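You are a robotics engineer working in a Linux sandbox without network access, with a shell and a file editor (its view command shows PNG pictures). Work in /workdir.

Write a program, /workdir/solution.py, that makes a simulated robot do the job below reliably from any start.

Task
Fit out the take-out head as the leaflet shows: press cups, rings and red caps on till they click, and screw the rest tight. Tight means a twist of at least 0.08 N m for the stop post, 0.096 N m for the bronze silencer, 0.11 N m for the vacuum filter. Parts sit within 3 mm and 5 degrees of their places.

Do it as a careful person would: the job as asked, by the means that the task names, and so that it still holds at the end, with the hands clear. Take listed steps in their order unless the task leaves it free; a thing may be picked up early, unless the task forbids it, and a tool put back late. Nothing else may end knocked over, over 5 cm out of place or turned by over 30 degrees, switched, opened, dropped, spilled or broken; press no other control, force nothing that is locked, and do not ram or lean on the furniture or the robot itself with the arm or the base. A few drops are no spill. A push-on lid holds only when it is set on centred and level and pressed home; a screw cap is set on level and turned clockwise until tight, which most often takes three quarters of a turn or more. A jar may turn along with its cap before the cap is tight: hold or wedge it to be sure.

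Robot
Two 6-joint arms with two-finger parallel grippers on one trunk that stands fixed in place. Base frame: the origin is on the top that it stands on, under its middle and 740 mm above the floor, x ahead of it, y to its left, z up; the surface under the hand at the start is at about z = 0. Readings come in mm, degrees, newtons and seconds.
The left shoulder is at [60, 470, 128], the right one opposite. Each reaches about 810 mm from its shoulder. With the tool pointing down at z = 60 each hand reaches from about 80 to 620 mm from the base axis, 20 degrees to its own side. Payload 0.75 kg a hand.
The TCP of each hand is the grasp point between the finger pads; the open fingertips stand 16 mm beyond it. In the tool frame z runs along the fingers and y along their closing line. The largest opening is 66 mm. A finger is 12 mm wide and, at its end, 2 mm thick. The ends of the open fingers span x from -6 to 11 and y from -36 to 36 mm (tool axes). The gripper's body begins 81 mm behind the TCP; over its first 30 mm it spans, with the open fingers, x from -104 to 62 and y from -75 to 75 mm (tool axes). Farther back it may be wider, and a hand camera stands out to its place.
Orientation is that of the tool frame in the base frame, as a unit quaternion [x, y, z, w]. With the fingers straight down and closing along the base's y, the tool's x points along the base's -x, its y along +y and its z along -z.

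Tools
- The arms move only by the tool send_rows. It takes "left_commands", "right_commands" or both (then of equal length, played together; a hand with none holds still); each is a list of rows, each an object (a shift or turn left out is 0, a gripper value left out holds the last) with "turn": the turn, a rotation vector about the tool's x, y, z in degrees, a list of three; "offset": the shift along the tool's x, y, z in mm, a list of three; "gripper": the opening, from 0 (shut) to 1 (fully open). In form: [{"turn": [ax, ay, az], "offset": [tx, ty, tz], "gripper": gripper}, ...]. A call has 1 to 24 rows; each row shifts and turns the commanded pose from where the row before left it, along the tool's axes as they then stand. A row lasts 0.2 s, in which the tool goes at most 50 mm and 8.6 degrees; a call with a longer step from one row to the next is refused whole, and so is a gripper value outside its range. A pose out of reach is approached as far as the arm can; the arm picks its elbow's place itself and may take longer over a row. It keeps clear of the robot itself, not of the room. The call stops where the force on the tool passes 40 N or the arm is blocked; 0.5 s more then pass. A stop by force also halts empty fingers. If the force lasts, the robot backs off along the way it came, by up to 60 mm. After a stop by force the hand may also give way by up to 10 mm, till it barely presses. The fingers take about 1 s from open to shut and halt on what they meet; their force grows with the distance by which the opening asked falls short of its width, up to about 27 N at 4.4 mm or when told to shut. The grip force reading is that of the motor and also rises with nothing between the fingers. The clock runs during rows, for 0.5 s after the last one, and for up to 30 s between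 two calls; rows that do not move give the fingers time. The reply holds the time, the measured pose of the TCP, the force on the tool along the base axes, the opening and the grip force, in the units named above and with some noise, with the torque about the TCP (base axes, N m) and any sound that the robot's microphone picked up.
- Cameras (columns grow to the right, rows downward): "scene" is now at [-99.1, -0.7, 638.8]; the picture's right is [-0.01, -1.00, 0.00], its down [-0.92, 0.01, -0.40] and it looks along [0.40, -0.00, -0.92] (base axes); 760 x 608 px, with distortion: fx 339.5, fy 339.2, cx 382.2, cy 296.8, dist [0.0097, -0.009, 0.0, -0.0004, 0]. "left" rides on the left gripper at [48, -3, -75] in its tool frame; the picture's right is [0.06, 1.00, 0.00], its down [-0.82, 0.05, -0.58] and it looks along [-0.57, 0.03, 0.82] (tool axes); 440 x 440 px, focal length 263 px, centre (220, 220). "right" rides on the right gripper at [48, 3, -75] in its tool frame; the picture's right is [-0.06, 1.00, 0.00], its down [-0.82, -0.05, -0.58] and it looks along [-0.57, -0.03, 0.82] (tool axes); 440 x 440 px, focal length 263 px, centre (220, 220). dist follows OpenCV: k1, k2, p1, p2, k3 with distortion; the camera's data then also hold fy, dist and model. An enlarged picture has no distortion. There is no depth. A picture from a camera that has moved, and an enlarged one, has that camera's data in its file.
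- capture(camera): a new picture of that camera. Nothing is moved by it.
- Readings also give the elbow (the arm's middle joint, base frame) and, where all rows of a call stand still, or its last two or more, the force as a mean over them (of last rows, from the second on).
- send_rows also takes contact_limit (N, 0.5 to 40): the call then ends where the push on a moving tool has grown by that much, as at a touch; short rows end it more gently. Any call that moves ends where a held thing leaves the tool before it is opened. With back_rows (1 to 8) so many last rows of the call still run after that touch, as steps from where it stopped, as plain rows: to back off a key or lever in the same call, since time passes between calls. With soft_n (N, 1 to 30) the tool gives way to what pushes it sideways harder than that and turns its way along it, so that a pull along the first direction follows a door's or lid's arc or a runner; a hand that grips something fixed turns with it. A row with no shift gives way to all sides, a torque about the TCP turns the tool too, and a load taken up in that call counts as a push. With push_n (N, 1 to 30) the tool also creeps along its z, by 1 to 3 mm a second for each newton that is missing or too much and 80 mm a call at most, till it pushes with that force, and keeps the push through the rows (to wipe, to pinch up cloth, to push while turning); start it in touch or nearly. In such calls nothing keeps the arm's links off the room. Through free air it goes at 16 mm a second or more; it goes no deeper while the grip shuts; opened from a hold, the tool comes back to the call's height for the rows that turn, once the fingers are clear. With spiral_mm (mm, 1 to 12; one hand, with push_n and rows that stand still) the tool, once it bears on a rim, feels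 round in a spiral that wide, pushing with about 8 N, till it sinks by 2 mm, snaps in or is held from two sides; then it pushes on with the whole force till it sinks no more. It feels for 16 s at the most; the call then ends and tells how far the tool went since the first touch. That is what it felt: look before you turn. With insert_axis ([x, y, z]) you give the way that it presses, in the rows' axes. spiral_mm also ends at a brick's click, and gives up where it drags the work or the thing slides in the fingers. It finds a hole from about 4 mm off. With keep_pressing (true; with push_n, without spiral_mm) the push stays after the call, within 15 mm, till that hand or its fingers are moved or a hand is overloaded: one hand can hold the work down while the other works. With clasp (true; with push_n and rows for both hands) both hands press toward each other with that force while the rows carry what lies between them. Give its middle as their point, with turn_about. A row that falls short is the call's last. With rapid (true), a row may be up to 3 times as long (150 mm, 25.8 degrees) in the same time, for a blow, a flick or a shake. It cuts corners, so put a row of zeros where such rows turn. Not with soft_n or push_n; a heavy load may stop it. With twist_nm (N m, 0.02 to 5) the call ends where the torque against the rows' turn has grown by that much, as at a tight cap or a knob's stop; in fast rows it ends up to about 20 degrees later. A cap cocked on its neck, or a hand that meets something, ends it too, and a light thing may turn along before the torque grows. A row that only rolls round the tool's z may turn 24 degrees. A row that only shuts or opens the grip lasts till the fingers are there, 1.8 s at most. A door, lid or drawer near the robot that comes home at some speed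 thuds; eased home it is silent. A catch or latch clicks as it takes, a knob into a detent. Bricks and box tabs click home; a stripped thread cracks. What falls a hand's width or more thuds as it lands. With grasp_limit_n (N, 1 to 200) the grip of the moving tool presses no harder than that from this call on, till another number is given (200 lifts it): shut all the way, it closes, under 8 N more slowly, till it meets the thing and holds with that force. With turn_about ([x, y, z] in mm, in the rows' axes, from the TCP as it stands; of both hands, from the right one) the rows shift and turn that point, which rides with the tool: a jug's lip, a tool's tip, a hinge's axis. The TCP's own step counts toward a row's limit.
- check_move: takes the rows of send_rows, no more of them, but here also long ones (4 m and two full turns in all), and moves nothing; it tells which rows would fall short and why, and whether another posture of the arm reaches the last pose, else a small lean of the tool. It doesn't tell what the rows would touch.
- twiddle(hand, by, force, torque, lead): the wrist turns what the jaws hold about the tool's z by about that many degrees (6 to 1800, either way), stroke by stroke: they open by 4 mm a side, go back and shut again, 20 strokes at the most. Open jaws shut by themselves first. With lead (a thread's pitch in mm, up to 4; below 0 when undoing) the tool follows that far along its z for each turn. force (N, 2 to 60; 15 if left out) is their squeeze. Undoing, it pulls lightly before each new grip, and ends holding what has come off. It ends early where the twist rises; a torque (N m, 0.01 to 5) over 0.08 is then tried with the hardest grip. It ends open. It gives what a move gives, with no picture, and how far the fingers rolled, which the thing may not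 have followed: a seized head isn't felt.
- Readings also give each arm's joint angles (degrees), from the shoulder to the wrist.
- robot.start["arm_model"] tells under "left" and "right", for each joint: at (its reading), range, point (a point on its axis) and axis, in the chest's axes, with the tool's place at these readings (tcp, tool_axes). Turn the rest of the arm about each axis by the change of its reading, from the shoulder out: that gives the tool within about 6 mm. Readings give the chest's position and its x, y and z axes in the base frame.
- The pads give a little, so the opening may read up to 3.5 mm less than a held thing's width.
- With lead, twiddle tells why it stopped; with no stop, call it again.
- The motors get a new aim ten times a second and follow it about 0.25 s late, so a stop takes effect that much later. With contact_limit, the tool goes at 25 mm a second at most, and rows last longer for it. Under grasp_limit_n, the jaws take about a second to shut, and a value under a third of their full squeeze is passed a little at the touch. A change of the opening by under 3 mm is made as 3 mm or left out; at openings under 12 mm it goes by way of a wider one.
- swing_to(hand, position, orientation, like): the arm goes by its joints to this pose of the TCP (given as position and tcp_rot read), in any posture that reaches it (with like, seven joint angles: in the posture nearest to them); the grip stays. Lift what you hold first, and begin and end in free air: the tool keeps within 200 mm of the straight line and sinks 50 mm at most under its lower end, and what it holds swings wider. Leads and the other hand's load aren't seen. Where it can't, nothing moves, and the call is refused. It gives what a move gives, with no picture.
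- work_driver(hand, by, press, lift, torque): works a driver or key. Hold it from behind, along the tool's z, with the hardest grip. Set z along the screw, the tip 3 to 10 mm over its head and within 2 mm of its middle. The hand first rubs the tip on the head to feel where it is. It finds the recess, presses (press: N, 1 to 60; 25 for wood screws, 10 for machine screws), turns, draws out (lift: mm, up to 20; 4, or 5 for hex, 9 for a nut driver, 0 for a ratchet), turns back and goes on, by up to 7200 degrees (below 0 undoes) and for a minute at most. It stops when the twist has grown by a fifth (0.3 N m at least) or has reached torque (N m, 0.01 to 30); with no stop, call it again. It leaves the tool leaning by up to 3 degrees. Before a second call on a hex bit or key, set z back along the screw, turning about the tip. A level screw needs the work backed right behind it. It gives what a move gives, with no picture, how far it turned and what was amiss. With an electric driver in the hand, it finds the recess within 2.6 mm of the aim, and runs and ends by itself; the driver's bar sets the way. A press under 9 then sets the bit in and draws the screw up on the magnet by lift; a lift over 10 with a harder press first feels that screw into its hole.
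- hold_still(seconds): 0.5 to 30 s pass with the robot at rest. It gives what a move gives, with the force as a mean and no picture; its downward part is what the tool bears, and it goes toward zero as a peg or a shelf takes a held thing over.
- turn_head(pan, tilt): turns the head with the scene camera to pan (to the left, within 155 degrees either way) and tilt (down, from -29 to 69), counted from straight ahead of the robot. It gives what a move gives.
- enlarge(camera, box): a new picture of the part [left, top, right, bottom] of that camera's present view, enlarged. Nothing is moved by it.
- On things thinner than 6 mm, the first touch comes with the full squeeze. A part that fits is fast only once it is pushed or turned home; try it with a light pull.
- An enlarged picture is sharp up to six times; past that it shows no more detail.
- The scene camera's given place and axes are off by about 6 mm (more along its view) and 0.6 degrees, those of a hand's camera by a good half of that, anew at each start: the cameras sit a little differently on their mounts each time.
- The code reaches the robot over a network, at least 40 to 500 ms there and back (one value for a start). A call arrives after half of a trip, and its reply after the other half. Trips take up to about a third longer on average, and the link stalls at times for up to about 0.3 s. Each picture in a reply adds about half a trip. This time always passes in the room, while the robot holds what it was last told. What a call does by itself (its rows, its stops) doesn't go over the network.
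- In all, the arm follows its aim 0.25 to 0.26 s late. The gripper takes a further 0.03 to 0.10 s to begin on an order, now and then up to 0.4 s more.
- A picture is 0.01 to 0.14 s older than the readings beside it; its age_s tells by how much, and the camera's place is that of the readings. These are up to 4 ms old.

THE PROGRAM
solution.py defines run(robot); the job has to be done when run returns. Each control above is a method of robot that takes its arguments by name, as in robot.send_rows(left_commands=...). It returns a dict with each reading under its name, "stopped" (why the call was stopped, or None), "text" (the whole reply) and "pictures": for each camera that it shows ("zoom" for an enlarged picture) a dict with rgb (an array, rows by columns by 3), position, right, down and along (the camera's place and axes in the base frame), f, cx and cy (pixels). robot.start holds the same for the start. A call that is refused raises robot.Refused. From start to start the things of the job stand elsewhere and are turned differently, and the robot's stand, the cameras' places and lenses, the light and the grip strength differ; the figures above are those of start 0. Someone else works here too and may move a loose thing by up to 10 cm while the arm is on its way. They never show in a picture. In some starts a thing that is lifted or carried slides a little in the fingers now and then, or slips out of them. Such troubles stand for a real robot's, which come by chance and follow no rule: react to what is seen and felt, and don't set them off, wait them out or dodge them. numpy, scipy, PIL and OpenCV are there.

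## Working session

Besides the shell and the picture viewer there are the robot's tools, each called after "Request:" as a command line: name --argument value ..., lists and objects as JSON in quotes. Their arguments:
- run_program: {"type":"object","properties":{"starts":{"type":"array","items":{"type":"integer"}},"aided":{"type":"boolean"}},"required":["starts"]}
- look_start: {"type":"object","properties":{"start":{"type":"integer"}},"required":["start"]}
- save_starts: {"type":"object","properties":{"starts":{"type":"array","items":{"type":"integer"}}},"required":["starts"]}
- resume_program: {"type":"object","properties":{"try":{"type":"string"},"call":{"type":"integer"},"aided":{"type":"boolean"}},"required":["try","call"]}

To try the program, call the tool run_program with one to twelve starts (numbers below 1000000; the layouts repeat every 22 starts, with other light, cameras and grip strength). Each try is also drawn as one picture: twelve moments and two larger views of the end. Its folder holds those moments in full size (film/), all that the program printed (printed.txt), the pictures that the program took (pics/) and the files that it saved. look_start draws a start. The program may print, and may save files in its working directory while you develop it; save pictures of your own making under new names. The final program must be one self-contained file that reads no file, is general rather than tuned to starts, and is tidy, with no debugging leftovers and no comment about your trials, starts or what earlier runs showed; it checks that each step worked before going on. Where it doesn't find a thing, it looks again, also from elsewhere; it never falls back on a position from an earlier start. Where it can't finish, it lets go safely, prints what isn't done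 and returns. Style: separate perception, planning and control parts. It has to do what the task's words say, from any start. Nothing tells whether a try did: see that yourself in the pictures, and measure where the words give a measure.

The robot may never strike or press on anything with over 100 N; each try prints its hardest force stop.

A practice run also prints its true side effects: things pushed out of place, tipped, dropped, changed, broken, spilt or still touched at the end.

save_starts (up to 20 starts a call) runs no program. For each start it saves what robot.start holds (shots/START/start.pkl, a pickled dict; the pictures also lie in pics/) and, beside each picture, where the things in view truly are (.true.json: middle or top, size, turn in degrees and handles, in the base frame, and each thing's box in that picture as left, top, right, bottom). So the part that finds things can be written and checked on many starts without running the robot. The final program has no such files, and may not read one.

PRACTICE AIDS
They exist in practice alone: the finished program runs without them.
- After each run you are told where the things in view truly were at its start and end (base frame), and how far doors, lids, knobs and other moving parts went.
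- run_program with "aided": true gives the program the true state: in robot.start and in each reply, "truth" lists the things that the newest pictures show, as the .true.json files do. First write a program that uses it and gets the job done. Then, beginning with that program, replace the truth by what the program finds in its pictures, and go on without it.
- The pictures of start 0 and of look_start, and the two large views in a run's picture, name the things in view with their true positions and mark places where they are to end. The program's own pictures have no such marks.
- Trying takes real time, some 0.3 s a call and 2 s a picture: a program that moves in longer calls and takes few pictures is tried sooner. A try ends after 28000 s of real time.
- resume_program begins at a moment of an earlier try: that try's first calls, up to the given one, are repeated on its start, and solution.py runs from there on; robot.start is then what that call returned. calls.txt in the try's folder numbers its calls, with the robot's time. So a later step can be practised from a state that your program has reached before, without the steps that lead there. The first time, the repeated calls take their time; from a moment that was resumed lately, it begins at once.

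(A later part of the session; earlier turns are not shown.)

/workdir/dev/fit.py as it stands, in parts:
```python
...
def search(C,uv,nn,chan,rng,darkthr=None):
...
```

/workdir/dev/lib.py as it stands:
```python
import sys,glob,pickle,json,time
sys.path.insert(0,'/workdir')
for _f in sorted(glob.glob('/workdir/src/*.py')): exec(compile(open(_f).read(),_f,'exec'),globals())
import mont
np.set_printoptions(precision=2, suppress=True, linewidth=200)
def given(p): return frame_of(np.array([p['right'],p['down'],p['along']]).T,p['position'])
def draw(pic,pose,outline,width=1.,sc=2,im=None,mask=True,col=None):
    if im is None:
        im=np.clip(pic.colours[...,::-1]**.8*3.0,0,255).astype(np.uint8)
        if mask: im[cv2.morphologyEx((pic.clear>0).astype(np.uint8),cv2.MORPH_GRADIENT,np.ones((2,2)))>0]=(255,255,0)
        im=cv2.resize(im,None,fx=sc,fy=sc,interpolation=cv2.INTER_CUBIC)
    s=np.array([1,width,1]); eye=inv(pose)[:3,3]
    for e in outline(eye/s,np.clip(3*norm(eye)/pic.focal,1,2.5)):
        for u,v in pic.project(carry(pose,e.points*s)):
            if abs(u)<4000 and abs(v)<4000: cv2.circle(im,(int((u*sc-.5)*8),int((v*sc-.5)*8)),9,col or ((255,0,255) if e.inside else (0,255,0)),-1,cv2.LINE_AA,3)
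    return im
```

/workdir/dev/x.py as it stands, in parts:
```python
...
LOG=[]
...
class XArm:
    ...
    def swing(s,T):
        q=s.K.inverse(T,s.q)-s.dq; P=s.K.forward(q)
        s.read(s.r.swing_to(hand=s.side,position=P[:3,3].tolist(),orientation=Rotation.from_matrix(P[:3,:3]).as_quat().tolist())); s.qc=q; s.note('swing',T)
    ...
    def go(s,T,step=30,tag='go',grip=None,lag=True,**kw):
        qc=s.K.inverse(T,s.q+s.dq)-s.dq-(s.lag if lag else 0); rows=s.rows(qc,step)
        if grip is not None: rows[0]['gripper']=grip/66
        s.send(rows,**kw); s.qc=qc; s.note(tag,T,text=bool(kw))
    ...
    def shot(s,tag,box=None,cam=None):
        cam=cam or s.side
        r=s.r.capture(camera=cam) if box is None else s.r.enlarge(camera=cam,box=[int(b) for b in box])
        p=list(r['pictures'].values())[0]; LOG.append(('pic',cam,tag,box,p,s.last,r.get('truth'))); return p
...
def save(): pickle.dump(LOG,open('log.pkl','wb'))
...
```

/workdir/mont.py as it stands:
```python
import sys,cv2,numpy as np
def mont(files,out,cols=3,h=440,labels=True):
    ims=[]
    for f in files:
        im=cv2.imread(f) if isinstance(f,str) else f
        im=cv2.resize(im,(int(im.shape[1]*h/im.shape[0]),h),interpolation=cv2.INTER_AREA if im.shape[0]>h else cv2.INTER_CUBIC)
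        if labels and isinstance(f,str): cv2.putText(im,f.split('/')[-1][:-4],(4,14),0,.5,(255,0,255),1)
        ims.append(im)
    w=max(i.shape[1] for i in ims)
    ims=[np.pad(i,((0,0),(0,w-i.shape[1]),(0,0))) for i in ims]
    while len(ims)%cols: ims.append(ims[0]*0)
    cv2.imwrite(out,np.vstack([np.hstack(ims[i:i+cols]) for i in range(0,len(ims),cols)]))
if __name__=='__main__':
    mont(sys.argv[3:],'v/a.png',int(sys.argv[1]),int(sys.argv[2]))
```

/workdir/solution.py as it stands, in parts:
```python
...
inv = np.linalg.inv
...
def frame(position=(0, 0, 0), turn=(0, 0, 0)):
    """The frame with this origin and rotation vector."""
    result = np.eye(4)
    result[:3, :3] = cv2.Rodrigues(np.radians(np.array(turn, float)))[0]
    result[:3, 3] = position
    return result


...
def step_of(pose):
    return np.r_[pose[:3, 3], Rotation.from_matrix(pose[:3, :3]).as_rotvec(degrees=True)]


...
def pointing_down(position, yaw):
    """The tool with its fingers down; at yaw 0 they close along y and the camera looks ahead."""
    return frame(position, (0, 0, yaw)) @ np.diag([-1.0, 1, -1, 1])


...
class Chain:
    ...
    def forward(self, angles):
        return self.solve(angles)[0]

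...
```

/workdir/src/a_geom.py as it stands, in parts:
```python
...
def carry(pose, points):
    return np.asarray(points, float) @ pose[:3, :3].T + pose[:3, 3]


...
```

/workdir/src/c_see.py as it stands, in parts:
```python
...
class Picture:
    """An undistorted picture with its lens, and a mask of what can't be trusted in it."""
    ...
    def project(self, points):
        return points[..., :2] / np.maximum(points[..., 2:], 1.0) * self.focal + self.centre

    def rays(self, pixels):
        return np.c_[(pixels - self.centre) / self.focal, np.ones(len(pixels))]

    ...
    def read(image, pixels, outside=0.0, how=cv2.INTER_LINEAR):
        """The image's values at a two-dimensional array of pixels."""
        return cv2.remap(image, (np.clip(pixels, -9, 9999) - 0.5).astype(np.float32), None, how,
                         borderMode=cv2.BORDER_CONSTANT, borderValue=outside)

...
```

```bash
cd /workdir; cat dev/e10.py | head -40; cat > dev/e11.py <<'EOF'
def run(robot):
  try:
    L=XArm(robot,'left'); R=XArm(robot,'right')
    L.swing(pointing_down((290,480,230),0)); R.swing(pointing_down((290,-480,230),0))
    L.shot('parked',cam='scene'); L.shot('parked',[0,0,760,608],cam='scene'); L.shot('parked',[280,220,480,380],cam='scene')
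    R.swing(pointing_down((100,-250,150),60))
    def chk(A,poses):
        P=[A.K.forward(A.qc)]+poses
        rows=[dict(offset=v[:3].tolist(),turn=v[3:].tolist()) for v in (step_of(inv(a)@b) for a,b in zip(P,P[1:]))]
        return robot.check_move(**{A.side+'_commands':rows})
    out=[]
    for z in (29,135):
      for az in (-100,-70,-35,0):
        for yaw in (-60,-30,0,30,60,90,120,150,180,210):
            u=np.array([np.cos(np.radians(az)),np.sin(np.radians(az)),0])
            poses=[pointing_down((100,-250,150),(60+yaw)/2),pointing_down(u*220+(0,0,150),yaw)]+[pointing_down(u*d+(0,0,z),yaw) for d in range(200,25,-8)]
            r=chk(R,poses); out.append((z,az,yaw,{k:v for k,v in r.items() if k!='pictures'}))
    pickle.dump(out,open('chk.pkl','wb')); print(out[3][3]); print(out[17][3]['text'])
    L.swing(frame((300,170,230),(0,0,-90))@frame(turn=(0,-55,0))@np.diag([-1.,1,-1,1]))
    R.swing(pointing_down((280,-130,200),0))
    for yaw in (0,45,90,135,180):
        R.go(pointing_down((280,-130,200),yaw),grip=30); L.shot('other'); LOG.append(('R',R.T.copy(),R.w))
    R.go(pointing_down((280,-300,200),90))
    L.swing(frame((100,250,200),(0,0,-110))@frame(turn=(0,-55,0))@np.diag([-1.,1,-1,1])); L.shot('pole')
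  finally: save()
EOF
cat src/*.py dev/x.py dev/e11.py > solution.py; python - <<'EOF'
import json,glob
for s in range(22):
    t=json.load(open(f'/workdir/shots/{s}/pics/000_scene.true.json'))['things']
    print(s,[(x['name'][:4],[int(v) for v in x['centre'][:2]],x['yaw']) for x in t if x['name'] in('leaflet','take-out head plate')])
EOF
```

```text
def run(robot):
  try:
    L=XArm(robot,'left'); R=XArm(robot,'right'); FS=[0,0,0,0,2]
    R.swing(pointing_down((150,-264,200),60))
    pick3(R,'silencer',(62,-264),29,60,36,xo=0)
    move(R,pointing_down((200,-150,135),120),tag=None); move(R,pointing_down((200,-100,135),180),tag=None)
    G=put(R,'silencer',(36,-72,32),180,8,FS)
    screw(R,G,'silencer',30,.1); move(R,raised(R.T,100),10,tag=None); move(R,pointing_down((250,-400,200),100),tag=None)
    L.swing(pointing_down((120,319,200),-80))
    pick3(L,'filter',(75,319),29,-80,44,xo=0)
    move(L,pointing_down((150,150,135),-20),tag=None)
    G=put(L,'filter',(36,70,32),50,8,FS)
    screw(L,G,'filter',39,.12); move(L,raised(L.T,100),10,tag=None)
  finally: save()
0 [('take', [144, -1], -98.0), ('leaf', [468, -148], -108.0)]
1 [('take', [197, -23], -93.0), ('leaf', [446, -180], -85.0)]
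2 [('take', [171, 8], -78.0)]
3 [('take', [180, -80], -66.0)]
4 [('take', [169, -45], -80.0), ('leaf', [409, 73], -96.0)]
5 [('take', [191, -12], -115.0), ('leaf', [436, 90], -95.0)]
6 [('take', [166, -37], -88.0), ('leaf', [456, 39], -98.0)]
7 [('take', [179, 25], -107.0)]
8 [('take', [179, 61], -99.0)]
9 [('take', [148, -97], -80.0)]
10 [('take', [183, -47], -60.0), ('leaf', [471, -75], -88.0)]
11 [('take', [185, -31], -92.0), ('leaf', [478, -26], -88.0)]
12 [('take', [178, -86], -63.0), ('leaf', [472, -37], -104.0)]
13 [('take', [165, -40], -96.0), ('leaf', [461, -2], -109.0)]
14 [('take', [163, 9], -92.0)]
15 [('take', [152, 2], -100.0)]
16 [('take', [123, -40], -89.0)]
17 [('take', [152, 3], -74.0)]
18 [('take', [177, -12], -82.0)]
19 [('take', [185, 59], -117.0)]
20 [('take', [162, -11], -75.0), ('leaf', [392, 66], -91.0)]
21 [('take', [175, -51], -93.0), ('leaf', [457, 44], -105.0)]
```

Request:
run_program --starts '[0]'

```text
start 0: the program ran to its end; ended at 39 s after 101 calls; force stops 0; side effects: none; picture: runs/017_start0/film.png
truly, at the start (base frame, mm): take-out head plate middle [144.0, -1.0, 25.0], turned -98.0 degrees; suction cup middle [362.0, 200.0, 13.0], turned -55.0 degrees; centring ring middle [143.0, -203.0, 18.0], turned -83.0 degrees; suction cup middle [129.0, 252.0, 13.0], turned -112.0 degrees; centring ring middle [127.0, -278.0, 18.0], turned -79.0 degrees; suction cup middle [307.0, 150.0, 13.0], turned -70.0 degrees; centring ring middle [199.0, -272.0, 18.0], turned -95.0 degrees; suction cup middle [230.0, 175.0, 13.0], turned -91.0 degrees; centring ring middle [252.0, -345.0, 18.0], turned -75.0 degrees; blanking cap middle [183.0, 224.0, 10.0], turned -83.0 degrees; stop post middle [49.0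, 195.0, 21.0], turned -124.0 degrees; blanking cap middle [265.0, 135.0, 10.0], turned -91.0 degrees; stop post middle [141.0, 174.0, 21.0], turned -116.0 degrees; bronze silencer middle [212.0, -215.0, 19.0], turned -57.0 degrees; vacuum filter middle [207.0, 333.0, 20.0], turned -93.0 degrees; leaflet middle [468.0, -148.0, 133.0], turned -108.0 degrees
truly, at the end (base frame, mm): take-out head plate middle [144.0, -1.0, 25.0], turned -98.0 degrees; suction cup middle [362.0, 200.0, 13.0], turned -55.0 degrees; centring ring middle [143.0, -203.0, 18.0], turned -83.0 degrees; suction cup middle [129.0, 252.0, 13.0], turned -112.0 degrees; centring ring middle [127.0, -278.0, 18.0], turned -79.0 degrees; suction cup middle [307.0, 150.0, 13.0], turned -70.0 degrees; centring ring middle [199.0, -272.0, 18.0], turned -95.0 degrees; suction cup middle [230.0, 175.0, 13.0], turned -91.0 degrees; centring ring middle [252.0, -345.0, 18.0], turned -75.0 degrees; blanking cap middle [183.0, 224.0, 10.0], turned -83.0 degrees; stop post middle [49.0, 195.0, 21.0], turned -124.0 degrees; blanking cap middle [265.0, 135.0, 10.0], turned -91.0 degrees; stop post middle [141.0, 174.0, 21.0], turned -116.0 degrees; bronze silencer middle [212.0, -215.0, 19.0], turned -57.0 degrees; vacuum filter middle [207.0, 333.0, 20.0], turned -93.0 degrees; leaflet middle [468.0, -148.0, 133.0], turned -108.0 degrees
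swing    t2 [292.57 479.55 226.15] err [ 2.57 -0.45 -3.85] [0.08 1.47 0.09] lag [ 0.25  1.47 -0.4  -0.13  0.4   0.34] F [10.5  0.   5.1] w 65.9 0.2 
swing    t4 [ 291.96 -478.73  225.65] err [ 1.96  1.27 -4.35] [0.02 1.11 0.15] lag [ 0.35  1.11 -0.02 -0.02  0.03  0.21] F [9.2 0.3 5.1] w 65.9 0.0 
swing    t7 [ 101.73 -250.5   145.98] err [ 1.73 -0.5  -4.02] [-1.2   0.38 -0.09] lag [-0.59  1.08 -0.03  0.15  0.21 -0.54] F [2.  8.5 3.5] w 65.9 0.1 
{'stopped': None, 'text': "right hand would fall short: row 17, 18, 19, 20, 21, 22, 23, 24 (row 17: the arm would meet the robot's body; short by 9.0 mm and 0.0 degrees; no clear posture reaches the last pose from here)", 'right hand would fall short': "row 17, 18, 19, 20, 21, 22, 23, 24 (row 17: the arm would meet the robot's body; short by 9.0 mm and 0.0 degrees; no clear posture reaches the last pose from here)"}
right hand would fall short: row 18, 19, 20, 21, 22, 23, 24 (row 18: the arm would meet the robot's body; short by 8.0 mm and 0.0 degrees; no clear posture reaches the last pose from here)
swing    t22 [300.27 172.08 229.47] err [ 0.27  2.08 -0.53] [0.39 0.17 0.14] lag [-0.26 -0.12 -0.01 -0.54  0.27  0.45] F [1.  1.2 5.3] w 65.9 0.0 
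swing    t24 [ 277.59 -131.44  194.99] err [-2.41 -1.44 -5.01] [-0.72  0.29  0.62] lag [ 0.25  0.09  0.85 -0.15 -0.17 -0.36] F [ -6.4 -10.   -5. ] w 65.9 0.0 
go       t26 [ 278.7  -130.75  194.6 ] err [-1.3  -0.75 -5.4 ] [-0.71  0.41  0.4 ] lag [ 0.12  0.36  0.55 -0.05 -0.09 -0.27] F [-1.8 -0.6  1.4] w 29.9 0.1 
go       t28 [ 279.09 -130.76  194.58] err [-0.91 -0.76 -5.42] [-0.63  0.33 -0.38] lag [ 0.08  0.32  0.6  -0.06 -0.22  0.46] F [-3.2 -2.6 -0.8] w 29.9 0.0 
go       t30 [ 279.09 -130.87  194.69] err [-0.91 -0.87 -5.31] [-0.76  0.33 -0.15] lag [ 0.11  0.38  0.5  -0.13 -0.06  0.26] F [-3.7 -5.5 -2.4] w 29.9 0.0 
go       t32 [ 279.19 -130.67  194.69] err [-0.81 -0.67 -5.31] [-0.66  0.41 -0.41] lag [ 0.05  0.39  0.49 -0.01 -0.1   0.46] F [-1.9 -1.5  1. ] w 29.9 0.0 
go       t34 [ 279.4  -130.58  194.59] err [-0.6  -0.58 -5.41] [-0.73  0.4  -0.18] lag [ 0.05  0.47  0.4  -0.05 -0.04  0.24] F [-2.1 -3.2  0.1] w 29.9 0.0 
go       t37 [ 281.12 -296.22  193.35] err [ 1.12  3.78 -6.65] [-0.81  1.05  0.56] lag [ 0.46  1.64 -0.26  0.01 -0.05 -0.1 ] F [7.5 7.4 2.7] w 29.9 0.0 
swing    t39 [102.84 248.97 197.68] err [ 2.84 -1.03 -2.32] [0.63 0.18 0.48] lag [ 0.2   0.76 -0.15 -0.37 -0.68  0.35] F [ 7.2 -5.7  3.1] w 65.9 0.0
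```

```bash
cd /workdir; cat > dev/a13.py <<'EOF'
exec(open('/workdir/dev/lib.py').read())
import re
out=pickle.load(open('runs/017_start0/chk.pkl','rb'))
tab={}
for z,az,yaw,r in out:
    m=re.search(r'\(row (\d+): ([^;]*); short by ([\d.]+)',r['text'])
    tab.setdefault((z,az),[]).append('%4s'%((int(200-8*(int(m[1])-3)+float(m[3])) if 'body' in m[2] else m[2][:8]+m[1]) if m else '-'))
print('yaw        ',*['%4d'%y for y in (-60,-30,0,30,60,90,120,150,180,210)])
for k,v in tab.items(): print('%-11s'%str(k),*v)
L=pickle.load(open('runs/017_start0/log.pkl','rb'))
P=[e for e in L if e[0]=='pic']
for e in P: print(e[2],e[4]['rgb'].shape,e[4]['f'],e[4]['cx'],e[4]['cy'])
g=lambda e:((e[4]['rgb'][...,::-1]/255.)**.6*255).astype('uint8')
mont.mont([g(e) for e in P[3:]],'v/a.png',3,600)
mont.mont([g(e) for e in P[1:3]],'v/b.png',2,608)
EOF
python dev/a13.py
```

```text
yaw          -60  -30    0   30   60   90  120  150  180  210
(29, -100)    89  105  105   97   95  136   96  105  105   97
(29, -70)     80   89  105  105   96   92  128   88  105  105
(29, -35)     77   84   85  106  105  101   76  121   85  105
(29, 0)      103   79   78   81  103  104  102   78  119   79
(135, -100)   78   64   95   94   73  132  127   76   96   93
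(135, -70)     -   57   54   76   72   49  107   99   46   77
(135, -35)    37   44   44   55   64   60   35   90   74   51
(135, 0)      55    -   42    -   56   57   54   38   83   38
parked (608, 760, 3) 339.5 382.2 296.8
parked (607, 760, 3) 331.3 381.6 295.7
parked (607, 760, 3) 1287.4 388.2 291.1
other (440, 440, 3) 262.9 220.0 220.0
other (440, 440, 3) 262.9 220.0 220.0
other (440, 440, 3) 262.9 220.0 220.0
other (440, 440, 3) 262.9 220.0 220.0
other (440, 440, 3) 262.9 220.0 220.0
pole (440, 440, 3) 262.9 220.0 220.0
```

View /workdir/v/a.png

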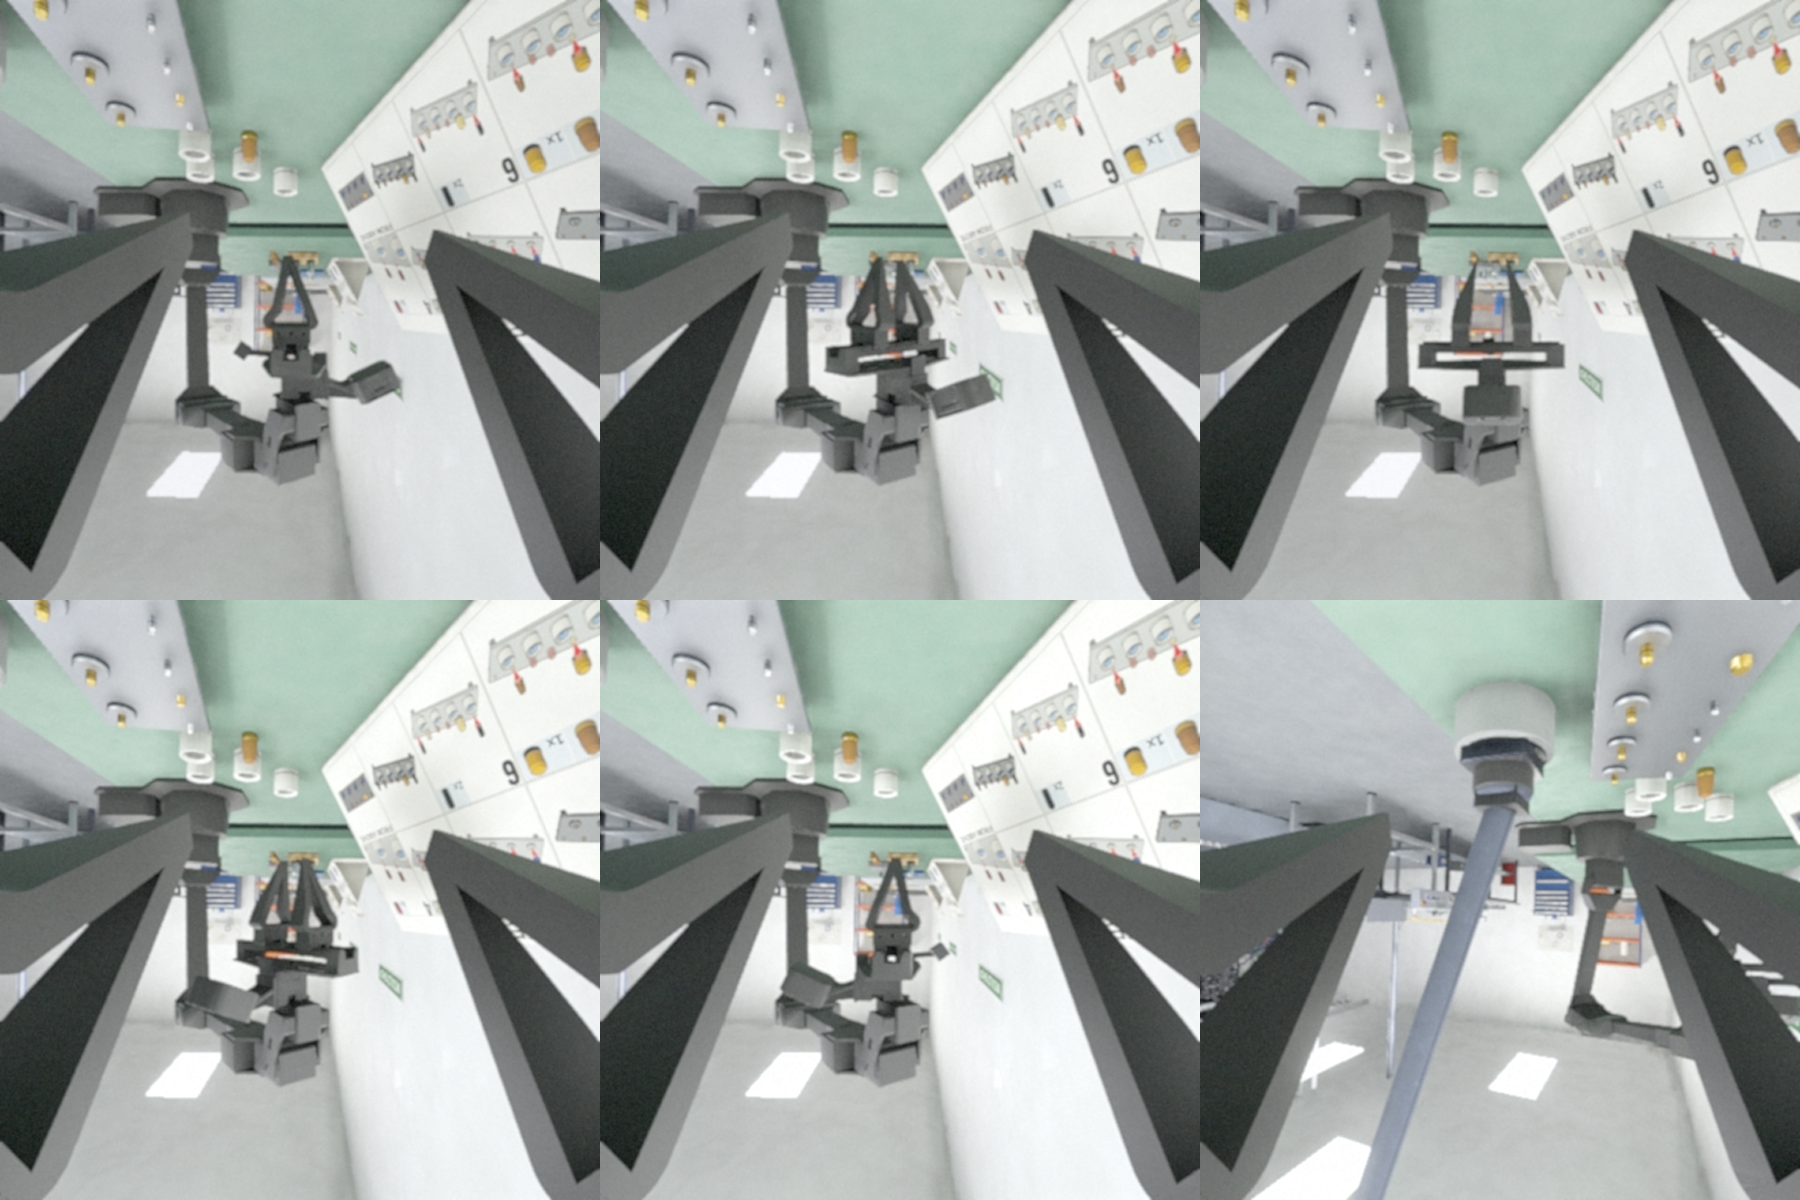

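View /workdir/v/b.png

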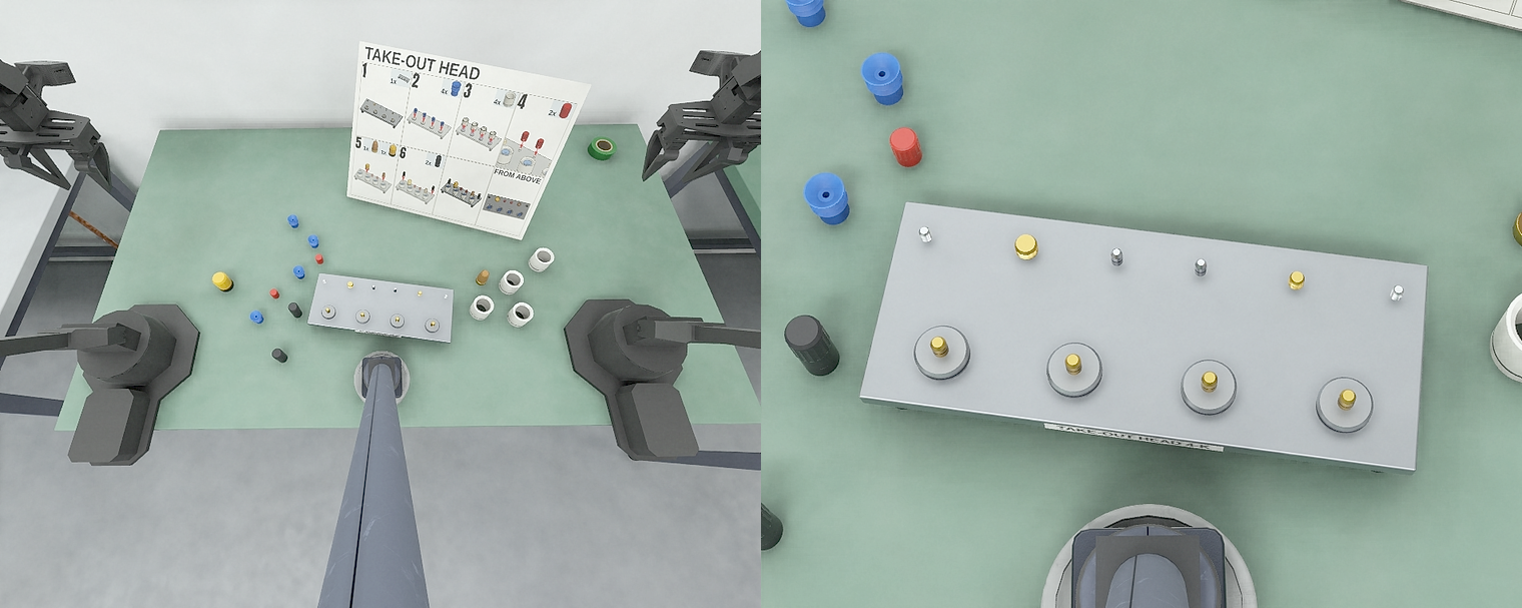

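```bash
cd /workdir; cat > dev/a14.py <<'EOF'
exec(open('/workdir/dev/lib.py').read())
L=pickle.load(open('runs/017_start0/log.pkl','rb'))
P=[e for e in L if e[0]=='pic']; Rr=[e for e in L if e[0]=='R']
def ortho(p,T,ax,a,b,sc=3):
    A,B=np.meshgrid(np.arange(a[0],a[1],1/sc),np.arange(b[0],b[1],1/sc)); X=np.zeros(A.shape+(3,)); X[...,ax]=A; X[...,2]=B
    pic=Picture.of(p); im=pic.read(p['rgb'],pic.project(carry(inv(given(p))@T,X)),how=cv2.INTER_CUBIC)
    im=((im[...,::-1]/255.)**.6*255).astype('uint8').copy()
    for x in range(a[0],a[1],20): cv2.line(im,((x-a[0])*sc,0),((x-a[0])*sc,9999),(0,0,255) if x==0 else (255,180,0),1); cv2.putText(im,str(x),((x-a[0])*sc,12),0,.4,(0,0,200))
    for z in range(b[0],b[1],20): cv2.line(im,(0,(z-b[0])*sc),(9999,(z-b[0])*sc),(0,0,255) if z==0 else (255,180,0),1); cv2.putText(im,str(z),(0,(z-b[0])*sc),0,.4,(0,0,200))
    return im
ims=[ortho(P[3][4],Rr[0][1],0,(-140,100),(-260,40)),ortho(P[5][4],Rr[2][1],1,(-120,120),(-260,40)),ortho(P[8][4],np.eye(4),0,(-140,100),(-20,280))]
mont.mont(ims,'v/a.png',3,800)
p=P[1][4]; pic=Picture.of(p); C=given(p)
def hit(u,v,z):
    r=pic.rays(np.array([[u,v]]))[0]@C[:3,:3].T; return C[:3,3]+r*(z-C[2,3])/r[2]
Lf=frame((468,-148,0),(0,0,-18))
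for n,u,v,z in (('bl',347,196,0),('br',522,240,0),('tl',359,41,265),('tr',591,84,265),('base',199,335,15),('base',186,305,15),('base',190,372,15)): print(n,hit(u,v,z),carry(inv(Lf),hit(u,v,z)))
EOF
python dev/a14.py
```

```text
bl [438.18  76.17   0.  ] [-97.63 203.99   0.  ]
br [ 308.84 -323.33    0.  ] [ -97.19 -215.94    0.  ]
tl [570.72  32.6  265.  ] [ 41.89 203.5  265.  ]
tr [ 447.5  -361.99  265.  ] [  46.63 -209.86  265.  ]
base [ 90.03 353.11  15.  ] [-514.33  359.79   15.  ]
base [153.43 392.37  15.  ] [-466.16  416.72   15.  ]
base [ 18.58 355.21  15.  ] [-582.92  339.7    15.  ]
```

View /workdir/v/a.png

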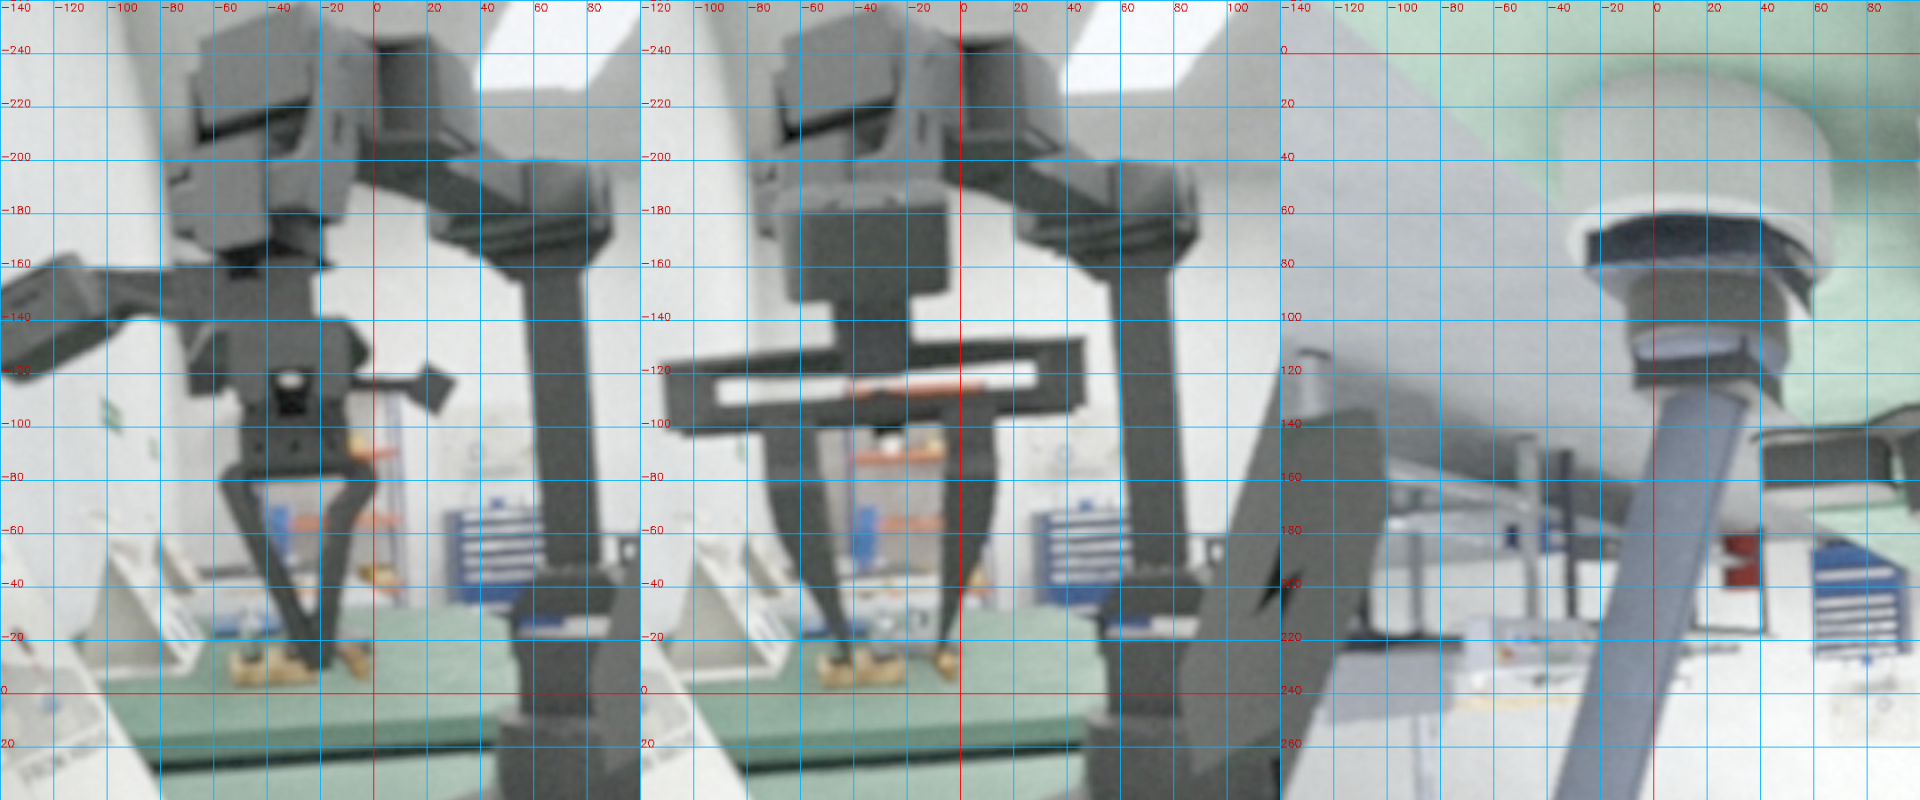

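```bash
cd /workdir; cat > dev/a15.py <<'EOF'
exec(open('/workdir/dev/lib.py').read())
ims=[]
for run in ('014',):
  L=[e for e in pickle.load(open(f'/workdir/runs/{run}_start2/log.pkl','rb')) if e[0]=='pic']
  print([(e[2],bool(e[3])) for e in L])
  for t in ('up ring','over ring','over silencer','over post','over cup','after ring'):
    for e in L:
      if e[2]==t and e[3]: ims.append(e[4]['rgb'][...,::-1].copy()); break
for run in ('016',):
  L=[e for e in pickle.load(open(f'/workdir/runs/{run}_start2/log.pkl','rb')) if e[0]=='pic']
  for t in ('up silencer','over filter'):
    for e in L:
      if e[2]==t and e[3]: ims.append(e[4]['rgb'][...,::-1].copy()); break
mont.mont(ims,'v/a.png',4,500)
EOF
python dev/a15.py
```

```text
[('pre', False), ('pre cup', False), ('at cup', False), ('up cup', False), ('up cup', True), ('squash', True), ('squash', True), ('squash', True), ('over cup', False), ('over cup', True), ('in2 cup', True), ('after cup', False), ('after cup', True), ('pre', False), ('pre cap', False), ('at cap', False), ('up cap', False), ('up cap', True), ('over cap', False), ('over cap', True), ('in2 cap', True), ('after cap', False), ('after cap', True), ('pre', False), ('pre ring', False), ('at ring', False), ('up ring', False), ('up ring', True), ('over ring', False), ('over ring', True), ('in2 ring', True), ('after ring', False), ('after ring', True), ('pre', False), ('pre silencer', False), ('at silencer', False), ('up silencer', False), ('up silencer', True), ('over silencer', False), ('over silencer', True), ('in2 silencer', True), ('tw', False), ('after', False), ('after', True)]
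```

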